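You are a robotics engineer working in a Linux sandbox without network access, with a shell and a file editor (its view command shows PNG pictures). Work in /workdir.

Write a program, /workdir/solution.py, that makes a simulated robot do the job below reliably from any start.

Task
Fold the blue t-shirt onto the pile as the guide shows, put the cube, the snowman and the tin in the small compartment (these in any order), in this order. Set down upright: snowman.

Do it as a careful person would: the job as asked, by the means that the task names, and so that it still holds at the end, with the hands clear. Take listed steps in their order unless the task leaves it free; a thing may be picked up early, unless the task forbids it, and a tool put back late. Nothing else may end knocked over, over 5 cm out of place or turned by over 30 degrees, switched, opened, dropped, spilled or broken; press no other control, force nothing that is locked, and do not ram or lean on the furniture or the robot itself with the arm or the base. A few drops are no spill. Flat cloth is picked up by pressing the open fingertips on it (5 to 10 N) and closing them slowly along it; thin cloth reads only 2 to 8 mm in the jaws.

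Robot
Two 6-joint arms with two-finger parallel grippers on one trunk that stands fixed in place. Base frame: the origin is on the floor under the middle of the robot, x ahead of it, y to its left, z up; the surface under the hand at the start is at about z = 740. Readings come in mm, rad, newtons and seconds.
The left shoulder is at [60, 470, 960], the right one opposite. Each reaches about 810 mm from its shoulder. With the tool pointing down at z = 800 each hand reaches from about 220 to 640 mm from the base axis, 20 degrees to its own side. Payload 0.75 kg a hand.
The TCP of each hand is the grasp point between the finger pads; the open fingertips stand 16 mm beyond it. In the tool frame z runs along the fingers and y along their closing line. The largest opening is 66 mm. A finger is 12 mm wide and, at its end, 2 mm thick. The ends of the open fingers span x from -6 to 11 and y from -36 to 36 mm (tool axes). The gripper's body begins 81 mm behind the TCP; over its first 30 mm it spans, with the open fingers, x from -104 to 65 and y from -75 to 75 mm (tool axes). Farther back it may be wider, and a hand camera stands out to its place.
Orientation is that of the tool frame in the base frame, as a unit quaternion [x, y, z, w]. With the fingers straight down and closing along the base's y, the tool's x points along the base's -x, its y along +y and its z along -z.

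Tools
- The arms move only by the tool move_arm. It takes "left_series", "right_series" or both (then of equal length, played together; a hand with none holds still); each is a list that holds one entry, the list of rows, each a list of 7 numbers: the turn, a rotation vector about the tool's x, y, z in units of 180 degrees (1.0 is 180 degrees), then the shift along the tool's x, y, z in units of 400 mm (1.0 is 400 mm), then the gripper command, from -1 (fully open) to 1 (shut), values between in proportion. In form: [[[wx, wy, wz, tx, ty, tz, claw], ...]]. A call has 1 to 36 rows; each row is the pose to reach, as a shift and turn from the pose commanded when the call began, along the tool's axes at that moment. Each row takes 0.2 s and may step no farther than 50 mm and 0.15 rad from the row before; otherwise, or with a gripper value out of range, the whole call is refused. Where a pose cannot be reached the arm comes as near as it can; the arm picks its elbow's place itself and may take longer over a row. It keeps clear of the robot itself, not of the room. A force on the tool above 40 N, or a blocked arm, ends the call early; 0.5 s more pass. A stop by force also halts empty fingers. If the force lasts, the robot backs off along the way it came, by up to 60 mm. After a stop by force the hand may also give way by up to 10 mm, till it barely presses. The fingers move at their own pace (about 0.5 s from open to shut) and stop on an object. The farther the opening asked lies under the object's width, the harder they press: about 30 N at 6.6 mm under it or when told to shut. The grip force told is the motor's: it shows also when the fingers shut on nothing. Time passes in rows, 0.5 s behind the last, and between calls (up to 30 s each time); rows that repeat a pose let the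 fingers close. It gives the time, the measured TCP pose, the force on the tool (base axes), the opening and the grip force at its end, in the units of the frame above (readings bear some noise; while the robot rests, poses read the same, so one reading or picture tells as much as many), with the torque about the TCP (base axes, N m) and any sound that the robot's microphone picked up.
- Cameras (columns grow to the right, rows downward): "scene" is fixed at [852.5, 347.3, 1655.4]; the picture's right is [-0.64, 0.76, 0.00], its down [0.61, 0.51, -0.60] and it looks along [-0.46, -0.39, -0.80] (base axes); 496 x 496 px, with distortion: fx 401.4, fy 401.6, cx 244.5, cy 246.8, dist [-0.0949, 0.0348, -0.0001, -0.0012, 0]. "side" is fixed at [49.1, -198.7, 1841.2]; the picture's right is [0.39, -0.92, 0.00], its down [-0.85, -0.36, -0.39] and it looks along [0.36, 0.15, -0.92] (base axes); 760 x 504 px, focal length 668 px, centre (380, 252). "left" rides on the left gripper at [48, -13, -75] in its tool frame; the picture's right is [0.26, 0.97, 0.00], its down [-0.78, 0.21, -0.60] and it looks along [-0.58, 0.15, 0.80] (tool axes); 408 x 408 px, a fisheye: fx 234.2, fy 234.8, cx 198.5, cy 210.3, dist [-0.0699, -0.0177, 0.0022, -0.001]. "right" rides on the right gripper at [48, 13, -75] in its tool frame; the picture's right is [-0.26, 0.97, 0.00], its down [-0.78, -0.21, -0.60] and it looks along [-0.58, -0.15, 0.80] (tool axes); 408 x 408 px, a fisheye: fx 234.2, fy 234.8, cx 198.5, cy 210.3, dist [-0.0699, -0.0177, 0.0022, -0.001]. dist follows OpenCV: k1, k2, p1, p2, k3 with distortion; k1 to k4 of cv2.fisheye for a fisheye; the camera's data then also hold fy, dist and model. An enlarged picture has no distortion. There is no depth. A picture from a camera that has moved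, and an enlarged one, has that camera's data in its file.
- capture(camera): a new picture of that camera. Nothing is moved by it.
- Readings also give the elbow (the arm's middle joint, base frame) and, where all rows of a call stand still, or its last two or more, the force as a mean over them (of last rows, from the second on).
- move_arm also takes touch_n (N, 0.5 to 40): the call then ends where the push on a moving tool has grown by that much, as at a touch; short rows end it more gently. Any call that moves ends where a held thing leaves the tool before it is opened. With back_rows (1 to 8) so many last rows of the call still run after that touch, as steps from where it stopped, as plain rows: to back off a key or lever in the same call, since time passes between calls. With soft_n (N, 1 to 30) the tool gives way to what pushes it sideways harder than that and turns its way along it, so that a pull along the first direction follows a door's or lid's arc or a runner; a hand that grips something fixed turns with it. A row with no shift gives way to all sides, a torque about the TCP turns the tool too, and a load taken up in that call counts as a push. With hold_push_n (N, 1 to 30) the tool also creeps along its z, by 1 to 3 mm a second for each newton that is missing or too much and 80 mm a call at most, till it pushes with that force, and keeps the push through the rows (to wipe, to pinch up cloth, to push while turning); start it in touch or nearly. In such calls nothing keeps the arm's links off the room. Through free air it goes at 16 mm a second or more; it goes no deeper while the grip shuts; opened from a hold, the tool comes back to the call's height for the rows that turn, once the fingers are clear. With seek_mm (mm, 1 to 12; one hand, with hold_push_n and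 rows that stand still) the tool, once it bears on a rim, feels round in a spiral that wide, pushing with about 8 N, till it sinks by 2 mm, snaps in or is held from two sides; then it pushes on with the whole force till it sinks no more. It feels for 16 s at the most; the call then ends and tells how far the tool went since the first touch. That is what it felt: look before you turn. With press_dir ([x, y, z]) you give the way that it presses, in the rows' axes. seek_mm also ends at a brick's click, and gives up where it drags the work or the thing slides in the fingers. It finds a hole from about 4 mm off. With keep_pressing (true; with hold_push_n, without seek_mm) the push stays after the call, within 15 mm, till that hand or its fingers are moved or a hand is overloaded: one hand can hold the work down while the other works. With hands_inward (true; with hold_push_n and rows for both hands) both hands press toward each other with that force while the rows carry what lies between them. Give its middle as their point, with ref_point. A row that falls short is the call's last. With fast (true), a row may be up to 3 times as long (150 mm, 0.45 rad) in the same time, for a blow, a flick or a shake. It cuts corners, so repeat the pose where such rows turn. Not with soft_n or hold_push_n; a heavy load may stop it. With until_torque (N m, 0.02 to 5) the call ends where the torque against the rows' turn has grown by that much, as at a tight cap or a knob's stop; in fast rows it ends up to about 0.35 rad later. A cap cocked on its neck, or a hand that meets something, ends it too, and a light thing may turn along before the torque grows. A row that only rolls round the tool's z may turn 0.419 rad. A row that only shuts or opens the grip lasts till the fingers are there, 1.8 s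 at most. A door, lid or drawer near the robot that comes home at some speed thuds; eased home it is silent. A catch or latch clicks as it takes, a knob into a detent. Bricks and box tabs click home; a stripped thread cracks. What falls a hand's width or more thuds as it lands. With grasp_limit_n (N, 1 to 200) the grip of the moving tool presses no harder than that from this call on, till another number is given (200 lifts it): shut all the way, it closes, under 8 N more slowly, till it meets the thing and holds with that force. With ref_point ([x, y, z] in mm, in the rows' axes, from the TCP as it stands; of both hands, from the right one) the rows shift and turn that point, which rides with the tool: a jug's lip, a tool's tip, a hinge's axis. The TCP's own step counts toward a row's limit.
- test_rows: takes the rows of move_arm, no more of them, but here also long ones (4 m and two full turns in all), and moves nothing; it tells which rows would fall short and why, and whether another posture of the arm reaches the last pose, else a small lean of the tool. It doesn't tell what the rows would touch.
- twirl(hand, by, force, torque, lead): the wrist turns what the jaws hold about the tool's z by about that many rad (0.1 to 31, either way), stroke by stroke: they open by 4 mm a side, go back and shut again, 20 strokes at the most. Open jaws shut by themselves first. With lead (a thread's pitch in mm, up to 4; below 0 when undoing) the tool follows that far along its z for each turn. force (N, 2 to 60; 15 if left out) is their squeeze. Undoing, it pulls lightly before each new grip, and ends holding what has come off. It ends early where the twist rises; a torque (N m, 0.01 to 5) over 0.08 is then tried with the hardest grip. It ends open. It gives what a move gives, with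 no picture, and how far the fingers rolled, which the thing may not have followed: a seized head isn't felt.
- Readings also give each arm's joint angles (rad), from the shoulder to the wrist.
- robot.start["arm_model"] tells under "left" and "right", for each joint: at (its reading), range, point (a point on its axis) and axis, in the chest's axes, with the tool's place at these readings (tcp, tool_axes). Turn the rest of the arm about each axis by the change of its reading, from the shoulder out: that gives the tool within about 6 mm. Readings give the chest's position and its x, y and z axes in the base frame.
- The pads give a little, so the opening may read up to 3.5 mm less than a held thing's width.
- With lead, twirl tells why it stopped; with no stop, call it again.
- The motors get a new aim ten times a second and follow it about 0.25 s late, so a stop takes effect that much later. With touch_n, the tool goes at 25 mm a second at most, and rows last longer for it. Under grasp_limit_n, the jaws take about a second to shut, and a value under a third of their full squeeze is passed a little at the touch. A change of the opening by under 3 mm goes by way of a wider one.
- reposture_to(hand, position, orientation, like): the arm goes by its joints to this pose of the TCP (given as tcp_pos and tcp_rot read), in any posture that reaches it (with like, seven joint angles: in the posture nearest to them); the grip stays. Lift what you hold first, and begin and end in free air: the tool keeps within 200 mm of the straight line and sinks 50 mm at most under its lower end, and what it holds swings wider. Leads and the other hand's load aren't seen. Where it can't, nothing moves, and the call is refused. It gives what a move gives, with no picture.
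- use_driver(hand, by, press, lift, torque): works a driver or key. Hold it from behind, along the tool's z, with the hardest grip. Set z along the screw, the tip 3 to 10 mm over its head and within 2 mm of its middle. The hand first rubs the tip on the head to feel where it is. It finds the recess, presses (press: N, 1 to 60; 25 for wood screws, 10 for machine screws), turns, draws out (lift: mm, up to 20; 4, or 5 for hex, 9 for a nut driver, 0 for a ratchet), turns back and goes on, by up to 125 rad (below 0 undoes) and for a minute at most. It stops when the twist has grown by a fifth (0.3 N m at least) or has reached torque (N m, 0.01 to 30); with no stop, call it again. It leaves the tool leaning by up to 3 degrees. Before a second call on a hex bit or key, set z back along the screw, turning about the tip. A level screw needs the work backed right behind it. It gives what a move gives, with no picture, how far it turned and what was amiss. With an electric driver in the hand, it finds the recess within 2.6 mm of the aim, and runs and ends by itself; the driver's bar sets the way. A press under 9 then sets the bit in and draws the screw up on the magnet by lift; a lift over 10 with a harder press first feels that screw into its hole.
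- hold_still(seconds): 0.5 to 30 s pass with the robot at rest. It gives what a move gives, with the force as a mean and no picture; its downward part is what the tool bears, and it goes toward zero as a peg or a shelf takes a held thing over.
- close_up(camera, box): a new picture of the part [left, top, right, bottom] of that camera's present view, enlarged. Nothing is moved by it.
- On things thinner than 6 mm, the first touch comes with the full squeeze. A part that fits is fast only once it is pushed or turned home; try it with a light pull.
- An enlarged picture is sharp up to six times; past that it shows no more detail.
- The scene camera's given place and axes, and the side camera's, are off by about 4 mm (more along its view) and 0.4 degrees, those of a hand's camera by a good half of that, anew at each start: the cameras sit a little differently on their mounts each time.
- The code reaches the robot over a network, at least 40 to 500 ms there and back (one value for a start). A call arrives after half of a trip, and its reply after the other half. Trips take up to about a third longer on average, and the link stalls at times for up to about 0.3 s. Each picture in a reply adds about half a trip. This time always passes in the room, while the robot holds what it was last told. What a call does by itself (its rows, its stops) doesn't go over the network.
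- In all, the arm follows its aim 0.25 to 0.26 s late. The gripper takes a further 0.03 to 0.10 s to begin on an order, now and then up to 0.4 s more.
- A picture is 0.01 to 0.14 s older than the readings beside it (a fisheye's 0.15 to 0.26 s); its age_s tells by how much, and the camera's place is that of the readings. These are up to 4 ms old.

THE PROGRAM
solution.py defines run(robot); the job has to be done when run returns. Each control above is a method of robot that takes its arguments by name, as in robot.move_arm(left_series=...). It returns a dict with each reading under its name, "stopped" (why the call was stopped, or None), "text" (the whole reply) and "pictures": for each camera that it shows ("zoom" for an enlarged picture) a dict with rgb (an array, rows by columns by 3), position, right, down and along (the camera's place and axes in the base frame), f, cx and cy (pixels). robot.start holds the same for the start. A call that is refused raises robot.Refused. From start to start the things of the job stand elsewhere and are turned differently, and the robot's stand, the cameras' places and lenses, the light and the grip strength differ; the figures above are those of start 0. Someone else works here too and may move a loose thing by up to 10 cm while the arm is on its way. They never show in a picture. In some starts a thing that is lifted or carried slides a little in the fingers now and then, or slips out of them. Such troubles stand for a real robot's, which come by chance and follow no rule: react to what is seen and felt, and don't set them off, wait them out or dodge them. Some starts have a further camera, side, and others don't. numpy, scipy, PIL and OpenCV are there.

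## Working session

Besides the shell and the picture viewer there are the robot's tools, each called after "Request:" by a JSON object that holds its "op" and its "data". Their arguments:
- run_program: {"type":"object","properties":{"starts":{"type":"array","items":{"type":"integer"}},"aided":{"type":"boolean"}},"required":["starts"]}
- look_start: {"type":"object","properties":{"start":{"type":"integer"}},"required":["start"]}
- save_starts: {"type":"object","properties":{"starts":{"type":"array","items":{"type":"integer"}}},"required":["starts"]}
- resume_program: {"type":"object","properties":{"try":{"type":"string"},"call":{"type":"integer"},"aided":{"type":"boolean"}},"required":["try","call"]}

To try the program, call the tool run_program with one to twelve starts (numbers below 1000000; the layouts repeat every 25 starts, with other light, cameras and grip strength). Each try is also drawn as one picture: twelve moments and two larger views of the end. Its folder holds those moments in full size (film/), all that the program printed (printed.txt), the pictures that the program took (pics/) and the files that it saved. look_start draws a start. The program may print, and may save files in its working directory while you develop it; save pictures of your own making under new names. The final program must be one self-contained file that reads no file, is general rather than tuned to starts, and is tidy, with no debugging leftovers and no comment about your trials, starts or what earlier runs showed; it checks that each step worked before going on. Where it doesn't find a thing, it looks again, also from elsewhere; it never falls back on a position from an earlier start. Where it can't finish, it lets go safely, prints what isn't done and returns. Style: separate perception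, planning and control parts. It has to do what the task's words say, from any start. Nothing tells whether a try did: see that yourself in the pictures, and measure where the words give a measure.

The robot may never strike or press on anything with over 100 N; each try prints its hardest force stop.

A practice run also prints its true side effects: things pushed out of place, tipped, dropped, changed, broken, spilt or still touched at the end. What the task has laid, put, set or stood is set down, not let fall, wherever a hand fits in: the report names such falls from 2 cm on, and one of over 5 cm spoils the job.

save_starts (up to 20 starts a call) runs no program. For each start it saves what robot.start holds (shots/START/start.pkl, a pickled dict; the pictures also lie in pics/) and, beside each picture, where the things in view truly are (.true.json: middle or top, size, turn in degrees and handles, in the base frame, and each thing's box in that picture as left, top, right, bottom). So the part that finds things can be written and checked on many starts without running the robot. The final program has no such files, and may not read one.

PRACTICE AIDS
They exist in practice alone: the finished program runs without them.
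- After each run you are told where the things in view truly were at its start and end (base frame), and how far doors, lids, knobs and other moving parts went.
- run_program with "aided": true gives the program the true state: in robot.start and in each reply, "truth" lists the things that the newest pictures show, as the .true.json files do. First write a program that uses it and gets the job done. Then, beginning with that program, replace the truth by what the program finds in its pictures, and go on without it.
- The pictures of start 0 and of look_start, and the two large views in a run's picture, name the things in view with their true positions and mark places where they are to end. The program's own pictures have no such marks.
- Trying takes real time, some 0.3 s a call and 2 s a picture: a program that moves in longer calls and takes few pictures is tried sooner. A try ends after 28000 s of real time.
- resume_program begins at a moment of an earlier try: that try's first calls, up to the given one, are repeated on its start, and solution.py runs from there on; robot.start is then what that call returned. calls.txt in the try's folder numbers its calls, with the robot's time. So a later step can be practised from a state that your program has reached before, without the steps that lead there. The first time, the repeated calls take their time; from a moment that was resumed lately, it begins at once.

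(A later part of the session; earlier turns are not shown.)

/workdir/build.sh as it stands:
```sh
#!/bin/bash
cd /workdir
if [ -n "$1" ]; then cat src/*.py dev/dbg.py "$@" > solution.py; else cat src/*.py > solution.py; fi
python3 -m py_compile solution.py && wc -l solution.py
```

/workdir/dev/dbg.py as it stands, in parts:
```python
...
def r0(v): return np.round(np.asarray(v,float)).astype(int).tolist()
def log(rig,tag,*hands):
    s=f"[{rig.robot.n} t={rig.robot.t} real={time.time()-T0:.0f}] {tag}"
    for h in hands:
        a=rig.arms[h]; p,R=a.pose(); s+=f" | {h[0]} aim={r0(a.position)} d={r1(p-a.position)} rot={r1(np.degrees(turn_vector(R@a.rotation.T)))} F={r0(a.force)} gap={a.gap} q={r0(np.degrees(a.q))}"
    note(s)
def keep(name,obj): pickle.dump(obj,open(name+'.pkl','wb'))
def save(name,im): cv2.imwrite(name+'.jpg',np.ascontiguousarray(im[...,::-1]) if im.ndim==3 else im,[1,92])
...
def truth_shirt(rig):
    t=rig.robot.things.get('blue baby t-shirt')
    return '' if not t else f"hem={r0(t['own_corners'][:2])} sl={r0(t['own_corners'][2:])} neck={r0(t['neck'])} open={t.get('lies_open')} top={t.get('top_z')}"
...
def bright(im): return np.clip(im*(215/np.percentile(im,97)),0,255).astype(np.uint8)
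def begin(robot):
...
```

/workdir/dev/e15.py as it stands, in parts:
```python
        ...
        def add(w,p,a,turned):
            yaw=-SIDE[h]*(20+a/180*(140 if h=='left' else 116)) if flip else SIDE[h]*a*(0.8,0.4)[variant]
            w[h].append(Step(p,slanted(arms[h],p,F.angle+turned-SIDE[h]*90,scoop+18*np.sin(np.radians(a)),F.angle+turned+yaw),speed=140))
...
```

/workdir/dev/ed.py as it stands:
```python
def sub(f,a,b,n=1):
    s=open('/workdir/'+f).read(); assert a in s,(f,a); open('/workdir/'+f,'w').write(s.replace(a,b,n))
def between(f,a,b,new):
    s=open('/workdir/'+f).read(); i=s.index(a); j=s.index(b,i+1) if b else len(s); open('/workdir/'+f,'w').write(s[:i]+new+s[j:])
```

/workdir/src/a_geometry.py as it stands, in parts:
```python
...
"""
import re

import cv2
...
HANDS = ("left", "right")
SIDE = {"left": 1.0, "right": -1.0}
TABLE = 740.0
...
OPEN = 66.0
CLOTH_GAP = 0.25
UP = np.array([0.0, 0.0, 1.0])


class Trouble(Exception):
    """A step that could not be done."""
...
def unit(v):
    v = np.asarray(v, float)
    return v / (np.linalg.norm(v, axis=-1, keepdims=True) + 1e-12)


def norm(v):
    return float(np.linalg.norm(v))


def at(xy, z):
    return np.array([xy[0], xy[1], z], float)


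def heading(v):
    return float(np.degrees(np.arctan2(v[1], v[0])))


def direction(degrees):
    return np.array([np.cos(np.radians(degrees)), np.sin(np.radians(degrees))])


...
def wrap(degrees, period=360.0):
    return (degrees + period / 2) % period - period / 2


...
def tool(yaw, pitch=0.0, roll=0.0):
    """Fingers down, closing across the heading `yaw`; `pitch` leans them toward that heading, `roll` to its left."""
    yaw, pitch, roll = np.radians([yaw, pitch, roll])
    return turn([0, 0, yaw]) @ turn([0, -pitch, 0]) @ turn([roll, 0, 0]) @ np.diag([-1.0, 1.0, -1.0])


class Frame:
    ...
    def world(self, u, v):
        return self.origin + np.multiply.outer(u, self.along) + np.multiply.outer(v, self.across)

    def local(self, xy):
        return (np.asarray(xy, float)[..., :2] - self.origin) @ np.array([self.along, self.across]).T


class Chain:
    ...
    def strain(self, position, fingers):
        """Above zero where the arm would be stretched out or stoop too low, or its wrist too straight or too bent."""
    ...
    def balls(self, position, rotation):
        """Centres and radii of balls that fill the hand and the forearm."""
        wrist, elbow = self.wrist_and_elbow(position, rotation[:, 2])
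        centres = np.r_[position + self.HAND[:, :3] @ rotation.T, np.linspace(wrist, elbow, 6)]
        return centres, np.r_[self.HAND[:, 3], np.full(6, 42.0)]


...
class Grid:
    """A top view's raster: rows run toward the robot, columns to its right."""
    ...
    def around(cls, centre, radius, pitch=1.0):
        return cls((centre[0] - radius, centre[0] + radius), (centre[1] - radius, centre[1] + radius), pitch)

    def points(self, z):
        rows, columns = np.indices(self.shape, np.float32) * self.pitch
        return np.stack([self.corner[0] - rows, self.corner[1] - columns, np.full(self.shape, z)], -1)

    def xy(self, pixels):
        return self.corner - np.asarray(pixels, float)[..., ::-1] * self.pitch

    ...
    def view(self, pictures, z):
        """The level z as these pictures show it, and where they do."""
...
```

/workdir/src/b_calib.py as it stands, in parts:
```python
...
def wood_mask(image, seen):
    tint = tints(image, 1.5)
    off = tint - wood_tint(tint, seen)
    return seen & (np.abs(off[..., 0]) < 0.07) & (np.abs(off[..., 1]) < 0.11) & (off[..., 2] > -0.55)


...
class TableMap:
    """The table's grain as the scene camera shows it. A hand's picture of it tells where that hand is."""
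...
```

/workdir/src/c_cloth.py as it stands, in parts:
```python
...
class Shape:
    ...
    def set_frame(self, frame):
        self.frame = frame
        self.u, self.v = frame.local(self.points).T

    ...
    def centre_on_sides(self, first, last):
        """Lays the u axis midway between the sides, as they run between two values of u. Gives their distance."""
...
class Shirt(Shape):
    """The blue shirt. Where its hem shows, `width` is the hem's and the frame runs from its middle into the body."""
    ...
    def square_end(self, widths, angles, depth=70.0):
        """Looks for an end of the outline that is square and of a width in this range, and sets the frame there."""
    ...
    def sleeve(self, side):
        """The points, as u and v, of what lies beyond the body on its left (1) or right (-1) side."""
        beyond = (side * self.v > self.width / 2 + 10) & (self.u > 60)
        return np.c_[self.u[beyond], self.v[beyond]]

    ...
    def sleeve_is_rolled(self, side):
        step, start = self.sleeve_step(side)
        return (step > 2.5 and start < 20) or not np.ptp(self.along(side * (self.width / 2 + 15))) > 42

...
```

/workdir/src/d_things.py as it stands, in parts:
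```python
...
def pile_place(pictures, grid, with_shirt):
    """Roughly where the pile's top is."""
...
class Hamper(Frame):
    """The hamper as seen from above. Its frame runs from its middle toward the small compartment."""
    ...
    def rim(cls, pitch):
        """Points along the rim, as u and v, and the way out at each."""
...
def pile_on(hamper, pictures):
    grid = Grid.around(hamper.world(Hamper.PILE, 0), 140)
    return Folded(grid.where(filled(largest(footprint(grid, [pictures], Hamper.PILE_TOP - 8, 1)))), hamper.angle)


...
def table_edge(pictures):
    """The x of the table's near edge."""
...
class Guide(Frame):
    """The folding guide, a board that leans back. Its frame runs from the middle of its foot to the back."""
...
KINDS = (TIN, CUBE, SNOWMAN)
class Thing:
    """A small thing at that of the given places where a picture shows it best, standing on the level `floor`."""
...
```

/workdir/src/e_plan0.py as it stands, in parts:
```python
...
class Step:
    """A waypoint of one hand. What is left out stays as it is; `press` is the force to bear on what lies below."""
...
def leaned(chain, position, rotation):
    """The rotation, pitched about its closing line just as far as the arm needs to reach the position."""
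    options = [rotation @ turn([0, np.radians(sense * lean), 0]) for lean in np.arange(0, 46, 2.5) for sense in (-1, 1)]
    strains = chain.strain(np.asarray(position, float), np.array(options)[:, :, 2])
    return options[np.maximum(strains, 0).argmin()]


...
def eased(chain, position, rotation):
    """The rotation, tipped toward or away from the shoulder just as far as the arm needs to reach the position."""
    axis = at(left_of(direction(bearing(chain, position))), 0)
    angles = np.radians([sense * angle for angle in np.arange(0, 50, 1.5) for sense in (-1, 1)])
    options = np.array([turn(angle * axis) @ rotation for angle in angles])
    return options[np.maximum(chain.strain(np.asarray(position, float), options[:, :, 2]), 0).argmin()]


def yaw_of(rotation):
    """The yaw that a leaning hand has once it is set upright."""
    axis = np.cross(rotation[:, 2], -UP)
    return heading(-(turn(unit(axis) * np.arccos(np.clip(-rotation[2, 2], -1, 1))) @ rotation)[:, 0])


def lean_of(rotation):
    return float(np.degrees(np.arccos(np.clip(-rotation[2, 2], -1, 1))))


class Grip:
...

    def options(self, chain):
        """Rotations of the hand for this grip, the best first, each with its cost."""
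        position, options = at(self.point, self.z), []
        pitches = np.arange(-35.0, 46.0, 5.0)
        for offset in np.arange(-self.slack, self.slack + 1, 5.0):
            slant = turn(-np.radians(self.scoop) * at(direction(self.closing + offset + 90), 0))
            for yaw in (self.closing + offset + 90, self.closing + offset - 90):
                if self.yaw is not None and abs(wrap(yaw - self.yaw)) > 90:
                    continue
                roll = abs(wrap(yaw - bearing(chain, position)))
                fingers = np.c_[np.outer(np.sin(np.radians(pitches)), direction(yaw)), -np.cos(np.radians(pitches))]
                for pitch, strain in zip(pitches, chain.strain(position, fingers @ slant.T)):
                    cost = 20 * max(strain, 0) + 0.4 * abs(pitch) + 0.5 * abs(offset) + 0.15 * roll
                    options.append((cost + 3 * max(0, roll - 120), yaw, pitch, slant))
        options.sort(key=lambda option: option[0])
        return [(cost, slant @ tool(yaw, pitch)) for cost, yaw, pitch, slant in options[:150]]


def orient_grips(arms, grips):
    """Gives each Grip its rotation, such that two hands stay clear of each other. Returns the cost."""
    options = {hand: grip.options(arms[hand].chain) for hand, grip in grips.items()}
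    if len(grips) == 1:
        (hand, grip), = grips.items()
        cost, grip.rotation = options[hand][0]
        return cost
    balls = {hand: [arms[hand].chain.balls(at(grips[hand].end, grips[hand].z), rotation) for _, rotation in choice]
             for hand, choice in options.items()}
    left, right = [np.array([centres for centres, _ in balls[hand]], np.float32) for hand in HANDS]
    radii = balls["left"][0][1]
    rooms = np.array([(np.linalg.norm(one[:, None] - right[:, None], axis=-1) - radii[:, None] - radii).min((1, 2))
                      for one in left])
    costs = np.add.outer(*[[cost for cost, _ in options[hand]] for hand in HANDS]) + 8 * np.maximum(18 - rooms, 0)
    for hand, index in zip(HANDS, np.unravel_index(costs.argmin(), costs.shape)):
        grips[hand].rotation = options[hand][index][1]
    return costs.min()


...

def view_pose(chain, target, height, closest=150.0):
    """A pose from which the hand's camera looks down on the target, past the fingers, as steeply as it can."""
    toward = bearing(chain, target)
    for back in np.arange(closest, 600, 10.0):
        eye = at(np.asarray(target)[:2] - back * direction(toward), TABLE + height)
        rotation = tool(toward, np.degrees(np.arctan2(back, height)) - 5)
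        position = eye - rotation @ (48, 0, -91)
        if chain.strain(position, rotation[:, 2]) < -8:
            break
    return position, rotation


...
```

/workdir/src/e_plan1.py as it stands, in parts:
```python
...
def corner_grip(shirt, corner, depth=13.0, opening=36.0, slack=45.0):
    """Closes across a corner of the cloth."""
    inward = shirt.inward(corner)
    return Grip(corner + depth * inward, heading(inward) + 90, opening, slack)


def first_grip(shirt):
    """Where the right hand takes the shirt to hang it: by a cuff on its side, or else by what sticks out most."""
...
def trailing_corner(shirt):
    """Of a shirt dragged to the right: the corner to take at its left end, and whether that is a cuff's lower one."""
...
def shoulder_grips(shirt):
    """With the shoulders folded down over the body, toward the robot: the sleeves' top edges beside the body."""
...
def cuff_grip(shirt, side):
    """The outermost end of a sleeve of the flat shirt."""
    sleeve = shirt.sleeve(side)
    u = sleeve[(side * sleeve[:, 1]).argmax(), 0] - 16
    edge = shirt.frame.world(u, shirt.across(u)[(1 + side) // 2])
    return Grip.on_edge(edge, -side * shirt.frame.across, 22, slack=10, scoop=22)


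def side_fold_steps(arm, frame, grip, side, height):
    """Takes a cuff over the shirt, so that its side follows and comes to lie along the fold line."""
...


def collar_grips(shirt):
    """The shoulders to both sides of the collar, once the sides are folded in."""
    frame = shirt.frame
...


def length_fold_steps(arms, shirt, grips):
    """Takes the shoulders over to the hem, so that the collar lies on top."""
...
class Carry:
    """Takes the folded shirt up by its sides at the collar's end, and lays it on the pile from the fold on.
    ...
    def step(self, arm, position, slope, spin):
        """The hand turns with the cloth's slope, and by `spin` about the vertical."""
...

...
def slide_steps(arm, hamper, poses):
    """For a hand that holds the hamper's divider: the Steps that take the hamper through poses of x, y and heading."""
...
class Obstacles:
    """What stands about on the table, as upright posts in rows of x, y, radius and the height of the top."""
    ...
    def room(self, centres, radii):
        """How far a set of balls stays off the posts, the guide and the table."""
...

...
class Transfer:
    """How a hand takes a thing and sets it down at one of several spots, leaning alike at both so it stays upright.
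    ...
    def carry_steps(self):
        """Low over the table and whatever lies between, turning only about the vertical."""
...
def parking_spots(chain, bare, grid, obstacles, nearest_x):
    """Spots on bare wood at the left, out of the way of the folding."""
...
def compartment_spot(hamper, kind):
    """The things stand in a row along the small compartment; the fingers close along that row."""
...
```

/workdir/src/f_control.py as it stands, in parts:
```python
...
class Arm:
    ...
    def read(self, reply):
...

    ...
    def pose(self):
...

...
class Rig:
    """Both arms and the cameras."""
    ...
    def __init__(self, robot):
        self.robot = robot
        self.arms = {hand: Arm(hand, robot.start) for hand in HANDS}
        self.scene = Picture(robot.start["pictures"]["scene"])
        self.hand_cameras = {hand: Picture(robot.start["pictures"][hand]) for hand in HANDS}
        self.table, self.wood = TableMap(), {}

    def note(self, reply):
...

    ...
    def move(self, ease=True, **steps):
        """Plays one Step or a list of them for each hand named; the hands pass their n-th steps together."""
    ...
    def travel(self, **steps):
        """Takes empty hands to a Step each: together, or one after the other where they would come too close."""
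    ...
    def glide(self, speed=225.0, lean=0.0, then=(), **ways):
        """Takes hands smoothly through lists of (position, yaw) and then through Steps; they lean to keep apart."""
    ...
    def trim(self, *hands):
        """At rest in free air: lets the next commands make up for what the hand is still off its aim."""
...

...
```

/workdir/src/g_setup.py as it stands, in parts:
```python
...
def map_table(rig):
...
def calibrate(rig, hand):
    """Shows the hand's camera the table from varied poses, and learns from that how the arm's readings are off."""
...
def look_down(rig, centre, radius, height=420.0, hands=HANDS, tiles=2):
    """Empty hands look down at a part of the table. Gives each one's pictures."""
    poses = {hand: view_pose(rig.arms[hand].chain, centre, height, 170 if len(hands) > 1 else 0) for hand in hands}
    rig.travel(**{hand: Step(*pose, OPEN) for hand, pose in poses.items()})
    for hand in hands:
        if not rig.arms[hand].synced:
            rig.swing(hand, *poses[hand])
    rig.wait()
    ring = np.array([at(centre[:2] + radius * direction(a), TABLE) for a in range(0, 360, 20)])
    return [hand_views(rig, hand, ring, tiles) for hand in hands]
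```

```bash
cd /workdir; cat > src/f_hands.py <<'E'
def pinch(rig, grips, hover=25.0, tries=1):
    """Takes hold of cloth: the open fingertips press on it and close slowly. A hand that gets none bites deeper."""
    if any(grip.rotation is None for grip in grips.values()):
        orient_grips(rig.arms, grips, rig.guide)
    rig.travel(**{hand: Step(at(grip.point, grip.z + hover + 45), grip.rotation, grip.opening)
                  for hand, grip in grips.items()})
    rig.move(**{hand: Step(at(grip.point, grip.z + hover), speed=150) for hand, grip in grips.items()})
    rig.trim(*grips)
    steps = {}
    for hand, grip in grips.items():
        low = grip.z + 8 * abs(grip.rotation[2, 0])
        steps[hand] = [Step(at(grip.point, low + grip.opening / 2 * abs(grip.rotation[2, 1])), speed=80),
                       Step(press=PINCH_PRESS, seconds=0.4),
                       Step(at(grip.end + 4 * unit(grip.end - grip.point), low), None, 0, PINCH_PRESS, seconds=1.0)]
    rig.move(False, **steps)
    for hand in grips:
        arm = rig.arms[hand]
        arm.trim, arm.least_gap = np.zeros(6), CLOTH_GAP if arm.gap > CLOTH_GAP else None
    empty = {hand: grip.deeper() for hand, grip in grips.items() if not rig.arms[hand].least_gap}
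    if empty:
        let_go(rig, {hand: 45 * UP for hand in empty})
        if tries == 1:
            raise Trouble("the fingers got no cloth")
        pinch(rig, empty, hover, tries - 1)


def let_go(rig, shifts, opening=30.0):
    """Opens hands and takes each away by its shift."""
    steps = {}
    for hand, shift in shifts.items():
        arm = rig.arms[hand]
        position, arm.least_gap = arm.position + shift, None
        steps[hand] = [Step(opening=opening, seconds=0.4),
                       Step(position, eased(arm.chain, position, arm.rotation), speed=150)]
    rig.move(**steps)


def lay_off(rig, onward, opening):
    """Lets go of laid cloth: one finger stays while the other opens the way `onward`, so the edge can unroll there."""
    steps = {}
    for hand, way in onward.items():
        arm = rig.arms[hand]
        free, arm.least_gap = arm.position + at(way * opening / 2, 2), None
        steps[hand] = [Step(position, eased(arm.chain, position, arm.rotation), opening, speed=120, seconds=0.6)
                       for position in (free, free + at(way * 5, 55))]
    rig.move(**steps)


def draw_out(rig, outward, opening, back):
    """Lets go of cloth that lies on a slanting finger, and draws that finger out from under it."""
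    steps = {}
    for hand, way in outward.items():
        arm = rig.arms[hand]
        rise, arm.least_gap = opening / 2 * abs(arm.rotation[2, 1]), None
        places = [arm.position + at(way * out, rise + up) for out, up in ((0.4 * opening, 0), (back, 6), (back + 12, 60))]
        steps[hand] = [Step(position, eased(arm.chain, position, arm.rotation), opening, speed=110, seconds=0.6)
                       for position in places]
    rig.move(**steps)


def stretch(rig, most, pull=8.0):
    """Draws the hands apart till the cloth between them holds them back. Gives the span at which it is just taut."""
    left, right = rig.arms["left"], rig.arms["right"]
    while True:
        between = left.position - right.position
        lag = norm(between) - norm(left.pose()[0] - right.pose()[0])
        if lag > pull or norm(between) > most:
            return norm(between) - lag - 6
        rig.move(**{hand: Step(rig.arms[hand].position + SIDE[hand] * 6 * unit(between)) for hand in HANDS})


def abreast(rig, stations, span):
    """Ways for both hands, `span` apart along y, whose middle passes these points."""
    between = rig.arms["left"].position - rig.arms["right"].position
    return {hand: [(np.add(station, (0, SIDE[hand] * span / 2, 0)),
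                    yaw_of(rig.arms[hand].rotation) + wrap(90 - heading(between))) for station in stations]
            for hand in HANDS}


def stand_by(rig, hand):
    """Takes an empty hand up and to its own side."""
    rig.travel(**{hand: Step([330, SIDE[hand] * 380, 1000], tool(-SIDE[hand] * 30, 30), OPEN)})


def slide_hamper(rig, hamper, poses):
    """The right hand takes the hamper by its divider and slides it through poses of x, y and heading."""
    arm, total = rig.arms["right"], poses[-1][2] - hamper.angle
    yaw = min((hamper.angle - 90, hamper.angle + 90),
              key=lambda yaw: max(abs(wrap(yaw - 20)), abs(wrap(yaw - 20) + total)))
    hold = at(hamper.world(Hamper.DIVIDER, 0), TABLE + 11)
    rotation = eased(arm.chain, hold, leaned(arm.chain, hold, tool(yaw)))
    rig.travel(right=Step(hold + 110 * UP, eased(arm.chain, hold + 110 * UP, rotation), 22))
    rig.move(right=Step(hold - 34 * rotation[:, 2], rotation, speed=150))
    rig.trim("right")
    rig.move(right=[Step(hold, speed=70), Step(opening=0, seconds=0.8)])
    arm.trim = np.zeros(6)
    if not 0.8 < arm.gap < 7 or arm.pose()[0][2] > Hamper.RIM - 5:
        raise Trouble("the fingers missed the hamper's divider")
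    arm.least_gap = CLOTH_GAP
    rig.move(right=slide_steps(arm, hamper, poses))
    let_go(rig, dict(right=75 * UP), 20)


def pick_up(rig, plan):
    """The left hand takes a small thing."""
    arm, (position, rotation), width = rig.arms["left"], plan.take, plan.thing.kind.width
    near = position - 52 * rotation[:, 2]
    high = at(near, TABLE + 125)
    rig.travel(left=Step(high, eased(arm.chain, high, rotation), plan.opening))
    rig.move(left=Step(near, rotation, speed=120))
    rig.trim("left")
    rig.move(left=[Step(position, speed=70), Step(opening=width - 8, seconds=0.8), Step(seconds=0.2)])
    arm.trim = np.zeros(6)
    if not width - 5.5 < arm.gap < width + 3:
        let_go(rig, dict(left=near - position + 30 * UP), plan.opening)
        raise Trouble(f"the fingers missed the {plan.thing.kind.name}")
    arm.least_gap = width - 6.5


def set_down(rig, plan):
    """The left hand carries its thing to the planned spot, lowers it onto the floor there and lets go."""
    arm, (position, rotation) = rig.arms["left"], plan.put
    rig.move(left=plan.carry_steps())
    rig.trim("left")
    rig.move(left=[Step(position + 6 * UP, rotation, speed=70), Step(position - UP, speed=20), Step(seconds=0.2)])
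    arm.least_gap, arm.trim = None, np.zeros(6)
    rig.move(left=[Step(opening=plan.release, seconds=0.8), Step(position - 55 * rotation[:, 2], speed=70)])
    let_go(rig, dict(left=50 * UP), plan.release)


E
cat > src/g_sight.py <<'E'
class Sight:
    """Looks at things with the hands' cameras, and keeps where they were last seen."""

    def __init__(self, rig):
        self.rig, self.things, self.hamper, self.shirt = rig, {}, None, None
        views = look_down(rig, np.array([420.0, 0.0]), 300, 430)
        self.edge = table_edge(views[0])
        rig.guide = Guide(look_down(rig, np.array([600.0, -40.0]), 280, 400, ("left",))[0])
        offset = np.mean([arm.calibration.x[9] for arm in rig.arms.values()])
        self.near = max(270 + offset, self.edge + 10)
        self.middle = np.array([self.near + 170, 0.0])

    def obstacles(self, but=None):
        things = [thing for kind, thing in self.things.items() if kind is not but]
        return Obstacles(self.rig.guide, things, self.shirt, self.hamper)

    def see_shirt(self, z=TABLE + 4):
        for shift in ((0, 0), (0, -170), (0, 170), (-120, 0)):
            centre = self.middle + shift
            try:
                self.shirt = Shirt(Grid.around(centre, 290), look_down(self.rig, centre, 290, 430), z)
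                return self.shirt
            except Trouble as trouble:
                last = trouble
        raise last

    def see_hamper(self, expected=None, with_shirt=False):
        """Looks with the right hand, till the hamper is seen from right above it."""
        first = self.hamper.origin if expected is None else np.array(expected[:2], float)
        places = [first + shift for shift in ((0, 0), (0, 0), (0, -130), (0, 130), (90, 0), (-90, 0))]
        for centre in places:
            pictures = look_down(self.rig, centre, 225, 400, ("right",), 1)[0]
            try:
                pile = pile_place(pictures, Grid.around(centre, 260, 2.0), with_shirt)
                places[1][:] = pile
                hamper = Hamper(pictures, pile)
            except Trouble:
                continue
            if norm(hamper.origin - centre) < 45 or centre is not places[0]:
                self.hamper, self.hamper_pictures = hamper, pictures
                return hamper
            places[1][:] = hamper.origin
        raise Trouble("the hamper is not in sight")

    def best_sighting(self, kind, pictures, centre, radius, floor=TABLE):
        places = Grid.around(centre, radius, 4.0).points(floor).reshape(-1, 3)
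        places = places[(places[:, 0] > self.edge) & (self.rig.guide.room(places[:, None], np.zeros(1)) > 10)]
        for other, thing in self.things.items():
            if KINDS.index(other) > KINDS.index(kind):
                places = places[np.linalg.norm(places[:, :2] - thing.xy, axis=1) > 30]
        return max((Thing(kind, picture, places[:, :2], floor) for picture in pictures), key=lambda thing: thing.score)

    def see_closely(self, kind, centre, radius=120.0, floor=TABLE):
        """Looks with the left hand from close above. Gives the thing, or None."""
        for _ in range(3):
            pictures = look_down(self.rig, centre, radius + 35, 250, ("left",), 1)[0]
            thing = self.best_sighting(kind, pictures, centre, radius, floor)
            if not thing.found:
                return None
            if norm(thing.xy - centre) < 30:
                break
            centre = thing.xy
        self.things[kind] = thing
        return thing

    def search(self, kinds):
        """Looks over the table, from one place after another, till these things are found."""
        missing = [kind for kind in KINDS[::-1] if kind in kinds]
        for kind in missing:
            self.things.pop(kind, None)
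        for shift in ((20, 220), (-70, 60), (60, 420), (130, 80), (-90, 330), (0, -120), (0, 560)):
            centre = self.middle + shift
            pictures = look_down(self.rig, centre, 260, 420, ("left",), 2)[0]
            for kind in missing:
                thing = self.best_sighting(kind, pictures, centre, 240)
                if thing.score > 0.6 * kind.least:
                    self.see_closely(kind, thing.xy, 60)
            missing = [kind for kind in missing if kind not in self.things]
            if not missing:
                return
        raise Trouble(f"the {missing[0].name} is not in sight")

    def see_thing(self, kind):
        last = self.things[kind]
        if not self.see_closely(kind, last.xy, floor=last.floor):
            self.search([kind])
        return self.things[kind]


E
python3 - <<'E'
exec(open('/workdir/dev/ed.py').read())
sub('src/a_geometry.py','CLOTH_GAP = 0.25\n','CLOTH_GAP = 0.25\nPINCH_PRESS = 7.0\n')
sub('src/f_control.py','self.table, self.wood = TableMap(), {}','self.table, self.wood, self.guide = TableMap(), {}, None')
sub('src/e_plan0.py','''    def options(self, chain):
        """Rotations of the hand for this grip, the best first, each with its cost."""''','''    def deeper(self):
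        """The same grip with a larger bite."""
        grip, inward = copy.copy(self), unit(self.end - self.point)
        grip.point, grip.end, grip.opening = self.point + 5 * inward, self.end + 9 * inward, self.opening + 8
        return grip

    def options(self, chain, guide):
        """Rotations of the hand for this grip, the best first, each with its cost."""''')
sub('src/e_plan0.py','''        return [(cost, slant @ tool(yaw, pitch)) for cost, yaw, pitch, slant in options[:150]]''','''        options = [(cost, slant @ tool(yaw, pitch)) for cost, yaw, pitch, slant in options[:150]]
        return [(cost + 3 * max(-guide.room(*chain.balls(position, rotation)), 0), rotation)
                for cost, rotation in options]''')
sub('src/e_plan0.py','def orient_grips(arms, grips):','def orient_grips(arms, grips, guide):')
sub('src/e_plan0.py','grip.options(arms[hand].chain) for','grip.options(arms[hand].chain, guide) for')
sub('src/e_plan0.py','cost, grip.rotation = options[hand][0]','cost, grip.rotation = min(options[hand], key=lambda option: option[0])')
sub('src/e_plan0.py','def view_pose(chain, target, height, closest=150.0):','def view_pose(chain, target, height, closest=150.0, guide=None):')
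sub('src/e_plan0.py','''        if chain.strain(position, rotation[:, 2]) < -8:
            break
    return position, rotation''','''        clear = guide is None or guide.room(*chain.balls(position, rotation)) > 15
        if clear and chain.strain(position, rotation[:, 2]) < -8:
            break
    return position, rotation''')
sub('src/g_setup.py','''    poses = {hand: view_pose(rig.arms[hand].chain, centre, height, 170 if len(hands) > 1 else 0) for hand in hands}
''','''    closest = 170 if len(hands) > 1 else 0
    poses = {hand: view_pose(rig.arms[hand].chain, centre, height, closest, rig.guide) for hand in hands}
    for hand in HANDS:
        if hand not in hands and SIDE[hand] * rig.arms[hand].position[1] < 300:
            stand_by(rig, hand)
''')
sub('src/a_geometry.py','import re\n','import copy\nimport re\n')
E
cat > src/h_job.py <<'E'
# ======================================================================================================================
# The job
# ======================================================================================================================

class Job:
    WORK_LEFT, WORK_RIGHT = 290.0, -245.0

    def __init__(self, rig):
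        self.rig, self.sight = rig, None
        self.home, self.stacked, self.loaded = None, False, []

    def survey(self):
        map_table(self.rig)
        for hand in HANDS:
            calibrate(self.rig, hand)
            stand_by(self.rig, hand)
        self.sight = Sight(self.rig)
        self.sight.see_shirt()
        self.sight.see_hamper(self.sight.middle + (30, -380))
        self.sight.search(KINDS)

    def attempt(self, step, *arguments, tries=3):
        """Tries a step again, with free hands, as long as it runs into trouble."""
        for left in range(tries - 1, -1, -1):
            try:
                return step(*arguments)
            except Trouble:
                self.free_hands()
                if not left:
                    raise

    def free_hands(self):
        """Lays down over the table whatever a hand holds, lets go and lifts the hands."""
        rig = self.rig
        for hand, arm in rig.arms.items():
            held, arm.least_gap, arm.trim = arm.least_gap, None, np.zeros(6)
            if held == CLOTH_GAP and arm.position[2] > TABLE + 30:
                middle = self.sight.middle + (0, SIDE[hand] * 90)
                rig.glide(**{hand: [(at(middle, z), yaw_of(arm.rotation)) for z in (arm.position[2], TABLE + 25)]})
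            if held or arm.position[2] < TABLE + 110:
                let_go(rig, {hand: 80 * UP}, max(arm.gap + 12, 30))

    # Making room

    def clear_table(self):
        """Moves the small things and the hamper aside, as far as they are where the shirt is to be spread."""
        sight, shoulder = self.sight, self.rig.arms["left"].chain.shoulder[:2]
        for kind in sorted(KINDS, key=lambda kind: norm(sight.things[kind].xy - shoulder)):
            self.attempt(self.park, kind, tries=4)
        self.attempt(self.make_hamper_room)

    def park(self, kind):
        sight, chain = self.sight, self.rig.arms["left"].chain
        if sight.see_thing(kind).xy[1] > self.WORK_LEFT:
            return
        grid, obstacles = Grid((180, 680), (280, 660), 2.0), sight.obstacles(kind)
        pictures = look_down(self.rig, np.array([sight.middle[0], 460.0]), 240, 420, ("left",), 1)[0]
        spots = parking_spots(chain, wood_mask(*grid.view(pictures, TABLE)), grid, obstacles, sight.edge + 55)
        if not spots:
            raise Trouble(f"there is no free place for the {kind.name}")
        self.move_thing(Transfer(chain, sight.see_thing(kind), spots, obstacles), TABLE)

    def move_thing(self, plan, floor):
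        kind = plan.thing.kind
        pick_up(self.rig, plan)
        set_down(self.rig, plan)
        self.sight.things[kind].xy = plan.goal[:2]
        if not self.sight.see_closely(kind, plan.goal[:2], 30, floor):
            raise Trouble(f"the {kind.name} does not stand where it was set down")

    def make_hamper_room(self):
        hamper = self.sight.see_hamper()
        intrusion = hamper.world(*Hamper.rim(20.0)[0].T)[:, 1].max() - self.WORK_RIGHT
        if intrusion > 0:
            self.move_hamper([(hamper.origin[0], hamper.origin[1] - intrusion - 25, wrap(hamper.angle))])

    def move_hamper(self, poses):
        """Slides the hamper on from where it was just seen, and checks that it got there."""
        hamper = self.sight.hamper
        hamper.angle = wrap(hamper.angle - 90) + 90
        self.home = self.home or (*hamper.origin, hamper.angle)
        slide_hamper(self.rig, hamper, poses)
        hamper = self.sight.see_hamper(poses[-1], self.stacked)
        if norm(hamper.origin - poses[-1][:2]) > 20 or abs(wrap(hamper.angle - poses[-1][2])) > 10:
            raise Trouble("the hamper did not follow the hand")

    def turn_hamper(self, goal, lane):
        """Takes the hamper to a pose; it is turned round on the way, with its middle no farther left than `lane`."""
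        hamper = self.sight.see_hamper(with_shirt=self.stacked)
        angle, poses = wrap(hamper.angle - 90) + 90, [goal]
        if abs(angle - goal[2]) > 45:
            place = max(405.0, self.sight.edge + 150), min(hamper.origin[1], goal[1], lane)
            poses = [(*place, angle), (*place, goal[2]), (goal[0], place[1], goal[2]), goal]
        self.move_hamper(poses)

    # Spreading the shirt

    def spread(self):
        """Works the shirt till it lies flat, face down, with its hem toward the robot."""
        for done in range(9):
            shirt = self.sight.see_shirt()
            hem = len(shirt.points) > 48000 and shirt.square_end((222, 278), range(360))
            sleeves = min(len(shirt.sleeve(side)) for side in (1, -1)) if hem else 0
            flat = hem and shirt.length > 318 and sleeves > (2600 if done < 5 else 1000)
            if flat and abs(wrap(shirt.frame.angle)) < 15 and not shirt.print_shows:
                return shirt
            try:
                if (sleeves > 700 and abs(wrap(shirt.frame.angle)) > 140
                        and not any(shirt.sleeve_is_rolled(side) for side in (1, -1))):
                    self.lay_by_shoulders(shirt)
                else:
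                    self.lay_by_sleeves(shirt, flat and shirt.print_shows)
            except Trouble:
                self.free_hands()
        raise Trouble("the t-shirt does not come to lie flat")

    def drag_out(self, twist):
        """The right hand hangs the shirt and drags it to the right, so that the other sleeve trails."""
        x, arm = self.sight.near + 150, self.rig.arms["right"]
        stand_by(self.rig, "left")
        way = [((x, 0, 1050), 50), ((x - 20, 130, 1190), 60), ((x - 20, 170, 1080), 60), ((x, 50, 1030), 55),
               ((x, -230, 950), 35)]
        self.rig.glide(right=[(arm.position + 90 * UP, yaw_of(arm.rotation))] + [(p, yaw + twist) for p, yaw in way])
        centre = np.array([x, 40.0])
        return Shirt(Grid.around(centre, 170), look_down(self.rig, centre, 170, 330, ("left",), 1))

    def lay_by_sleeves(self, shirt, change_sides):
        """Hangs the shirt by both sleeves and lays it toward the robot. The shoulders come to lie over the body."""
        rig, near = self.rig, self.sight.near
        left, right = rig.arms["left"], rig.arms["right"]
        stand_by(rig, "left")
        pinch(rig, dict(right=first_grip(shirt)), 45)
        if change_sides:
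            shirt = self.drag_out(0)
            stand_by(rig, "left")
            rig.glide(right=[(at(right.position + (0, 60, 0), TABLE + 30), 35)])
            let_go(rig, dict(right=90 * UP))
            pinch(rig, dict(right=corner_grip(shirt, trailing_corner(shirt)[0])), 45)
        for twist in (0, 35, -35, 70):
            shirt = self.drag_out(twist)
            corner, is_cuff = trailing_corner(shirt)
            if is_cuff:
                break
        pinch(rig, dict(left=corner_grip(shirt, corner)), tries=2)
        span = min(norm(left.position - right.position) + 30, 290)
        rig.glide(lean=15, left=[(left.position + 60 * UP, yaw_of(left.rotation)), ((near + 270, span / 2, 1040), -60)],
                  right=[(right.position + 40 * UP, 35 + twist), ((near + 270, -span / 2, 1040), 60 + twist)])
        span = stretch(rig, 430)
        rig.glide(lean=15, **abreast(rig, [(near + 320, 0, 990), (near + 180, 0, 830), (near + 50, 0, 756)], span))
        let_go(rig, {hand: np.array([0, SIDE[hand] * 15, 60]) for hand in HANDS}, 35)

    def lay_by_shoulders(self, shirt):
        """Hangs the shirt by its shoulders and lays it away from the robot, hem first."""
        rig, near = self.rig, self.sight.near
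        pinch(rig, shoulder_grips(shirt), tries=2)
        span = min(norm(rig.arms["left"].position - rig.arms["right"].position), 265)
        ways = abreast(rig, [(near + 100, 0, 1000), (near + 5, 0, 1100)], span)
        rig.glide(**{hand: [(arm.position + 50 * UP, yaw_of(arm.rotation))] + ways[hand]
                     for hand, arm in rig.arms.items()})
        span = stretch(rig, span + 50, 6)
        stations = [(near - 25, 0, 1060), (near + 60, 0, 1000), (near + 190, 0, 830), (near + 280, 0, 750)]
        rig.glide(**abreast(rig, stations, span))
        lay_off(rig, {hand: direction(0) for hand in HANDS}, 28)

    # Folding it

    def fold(self):
        """Spreads the shirt, folds its sides in and then folds it along its length. Gives the packet."""
        shirt = self.spread()
        frame, width = shirt.frame, shirt.width
        for side, hand, height in ((1, "left", 12), (-1, "right", 17)):
            for _ in range(3):
                grip = cuff_grip(shirt, side)
                pinch(self.rig, {hand: grip}, tries=2)
                self.rig.move(**{hand: side_fold_steps(self.rig.arms[hand], frame, grip, side, height)})
                lay_off(self.rig, {hand: -side * frame.across}, 32)
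                shirt = self.sight.see_shirt()
                shirt.set_frame(frame)
                shirt.width = width
                if len(shirt.sleeve(side)) < 300:
                    break
        if not 140 < shirt.centre_on_sides(15, 280) < 188:
            raise Trouble("the t-shirt's sides do not lie folded in")
        shirt.length, grips = shirt.u.max(), collar_grips(shirt)
        pinch(self.rig, grips, tries=2)
        self.rig.move(**length_fold_steps(self.rig.arms, shirt, grips))
        lay_off(self.rig, {hand: -shirt.frame.along for hand in HANDS}, 36)
        return self.see_packet(shirt.frame)

    def see_packet(self, frame):
        packet = self.sight.see_shirt(TABLE + 10)
        packet.set_frame(frame)
        packet.centre_on_sides(packet.u.min() + 25, packet.u.max() - 45)
        if not (150 < np.ptp(packet.u) < 205 and 140 < np.ptp(packet.v) < 195):
            raise Trouble("the t-shirt does not lie folded to the pile's size")
        return packet

    def stack(self):
        """Folds the shirt, brings the hamper beside it and lays it on the pile."""
        rig, sight = self.rig, self.sight
        self.clear_table()
        packet = self.fold()
        right_edge = packet.points[:, 1].min()
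        self.attempt(self.turn_hamper, (max(372.0, sight.near + 90), right_edge - 145, 180.0), right_edge - 215)
        pile = pile_on(sight.hamper, sight.hamper_pictures)
        self.pile = sight.hamper.local(pile.frame.origin), pile.frame.angle - sight.hamper.angle
        carry = Carry(self.see_packet(packet.frame))
        pinch(rig, carry.grips, 40, 2)
        rig.move(**carry.steps(rig.arms, pile.frame, TABLE, Hamper.PILE_TOP))
        draw_out(rig, {hand: -SIDE[hand] * pile.frame.across for hand in HANDS}, 46, Carry.BITE + 8)
        self.stacked, sight.shirt = True, None

    # Filling the small compartment

    def load(self, kind):
        sight = self.sight
        spot = compartment_spot(sight.see_hamper(with_shirt=True), kind)
        thing = sight.see_thing(kind)
        self.move_thing(Transfer(self.rig.arms["left"].chain, thing, [spot], sight.obstacles(kind)), Hamper.FLOOR)
        self.loaded.append(kind)

    def do(self):
        self.survey()
        self.attempt(self.stack)
        self.attempt(self.turn_hamper, (max(425.0, self.sight.edge + 165), 0.0, 180.0), 0.0)
        self.smooth()
        for kind in KINDS:
            self.attempt(self.load, kind, tries=4)
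        self.attempt(self.turn_hamper, self.home, -250.0)

    def smooth(self):
        pass


def run(robot):
    job = Job(Rig(robot))
    job.do()
    for hand in HANDS:
        stand_by(job.rig, hand)
E
cat > dev/y_common.py <<'E'
# dev harness for the Job
def hook(owner,name,after=None,before=None):
    f=owner[name] if isinstance(owner,dict) else getattr(owner,name)
    def g(*a,**k):
        if before: before(*a,**k)
        try: r=f(*a,**k)
        except Exception as e:
            if not getattr(e,'noted',0): e.noted=1; note(f'!! {name}:',repr(e)[:200])
            raise
        if after: after(r,*a,**k)
        return r
    if isinstance(owner,dict): owner[name]=g
    else: setattr(owner,name,g)
G=globals(); S=dict(n=0)
def pics(V): return [[dict(p.__dict__) for p in v] for v in V]
def tag(name): S['n']+=1; S['tag']=f"{S['n']:02d}{name}"; return S['tag']
def looked(V,rig,centre,radius,height=420.,hands=HANDS,tiles=2):
    S['V']=V; S['look']=(np.array(centre),radius,height,hands); S['k']=S.get('k',0)+1
    keep(f"look{S['k']:03d}",dict(V=pics(V),look=S['look'],things=dict(rig.robot.things),offset=rig.arms['left'].calibration.x[9:12]))
hook(G,'look_down',looked)
def flat_view(name,z,V=None,c=None,rad=None):
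    g=Grid.around(S['look'][0] if c is None else c,rad or S['look'][1],1.0); save(name,bright(g.view((V or S['V'])[-1],z)[0]))
def shirt_seen(s,sight,z=TABLE+4):
    S['tops']=S.get('tops',0)+1; name=f"top{S['tops']-1}"; flat_view(name,z); log(sight.rig,f"{name} look{S['k']} area={len(s.points)} "+truth_shirt(sight.rig))
hook(Sight,'see_shirt',shirt_seen)
hook(Sight,'__init__',lambda r,s,rig: note('edge',s.edge,'near',r0(s.near),'guide',r0([*rig.guide.origin,rig.guide.angle]),'offset',r0(rig.arms['left'].calibration.x[9:12])))
def tr(rig,name):
    t=rig.robot.things.get(name); return t and (r0(t['centre']),t.get('yaw'),t.get('tilt'))
hook(Sight,'see_hamper',lambda H,s,*a,**k: log(s.rig,f"hamper look{S['k']} {r0([*H.origin,H.angle])} c={H.contrast:.2f} true={tr(s.rig,'brown gift hamper')}"))
hook(Sight,'best_sighting',lambda t,s,kind,p,c,r,*a: note(f"  {kind.name} look{S['k']} r={r:.0f} {r0([*t.xy,t.angle])} s={t.score:.2f} true={tr(s.rig,kind.name)}"))
hook(G,'pinch',lambda r,rig,grips,*a,**k: log(rig,'pinch '+' '.join(f"yaw{yaw_of(g.rotation):.0f}/lean{lean_of(g.rotation):.0f}" for g in grips.values()),*grips))
hook(G,'stretch',lambda r,rig,*a: log(rig,f'stretch {r:.0f}'))
hook(G,'pick_up',lambda r,rig,p: log(rig,f'picked {p.thing.kind.name}','left'),lambda rig,p: note(f"plan {p.thing.kind.name} cost={p.cost:.0f} lean={lean_of(p.take[1]):.0f} yaw={yaw_of(p.take[1]):.0f}->{yaw_of(p.put[1]):.0f} goal={r0(p.goal)}"))
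hook(G,'set_down',lambda r,rig,p: log(rig,'set'))
hook(G,'slide_hamper',lambda r,rig,H,poses: log(rig,f'slid {r0(poses[-1])}'))
hook(G,'trailing_corner',lambda r,s: note('trailing',r0(r[0]),r[1]))
def dragged(s,job,twist): S['drags']=S.get('drags',0)+1; flat_view(f"drag{S['drags']-1}",745)
hook(Job,'drag_out',dragged)
hook(Shirt,'square_end',lambda r,s,*a: note('hem',r and (r0([*s.frame.origin,s.frame.angle,s.width,s.length]),[len(s.sleeve(i)) for i in (1,-1)],s.print_shows)))
for n_ in ('lay_by_sleeves','lay_by_shoulders','fold','see_packet','park','load','turn_hamper','move_hamper','free_hands'): hook(Job,n_,before=(lambda n_: lambda job,*a: log(job.rig,n_))(n_))
hook(Rig,'play')
def main(robot,body):
    rig=begin(robot); job=Job(rig)
    try: body(job)
    except Exception: note(traceback.format_exc())
    log(rig,'end')
E
cat > dev/r16.py <<'E'
def body(job):
    job.survey(); job.clear_table()
    s=job.sight; e=s.shirt.points[:,1].min()
    job.attempt(job.turn_hamper,(max(372.,s.near+90),min(e-145,-230),180.),e-215); job.attempt(job.turn_hamper,job.home,-330.)
def run(robot): main(robot,body)
E
./build.sh dev/y_common.py dev/r16.py
```

```text
2132 solution.py
```

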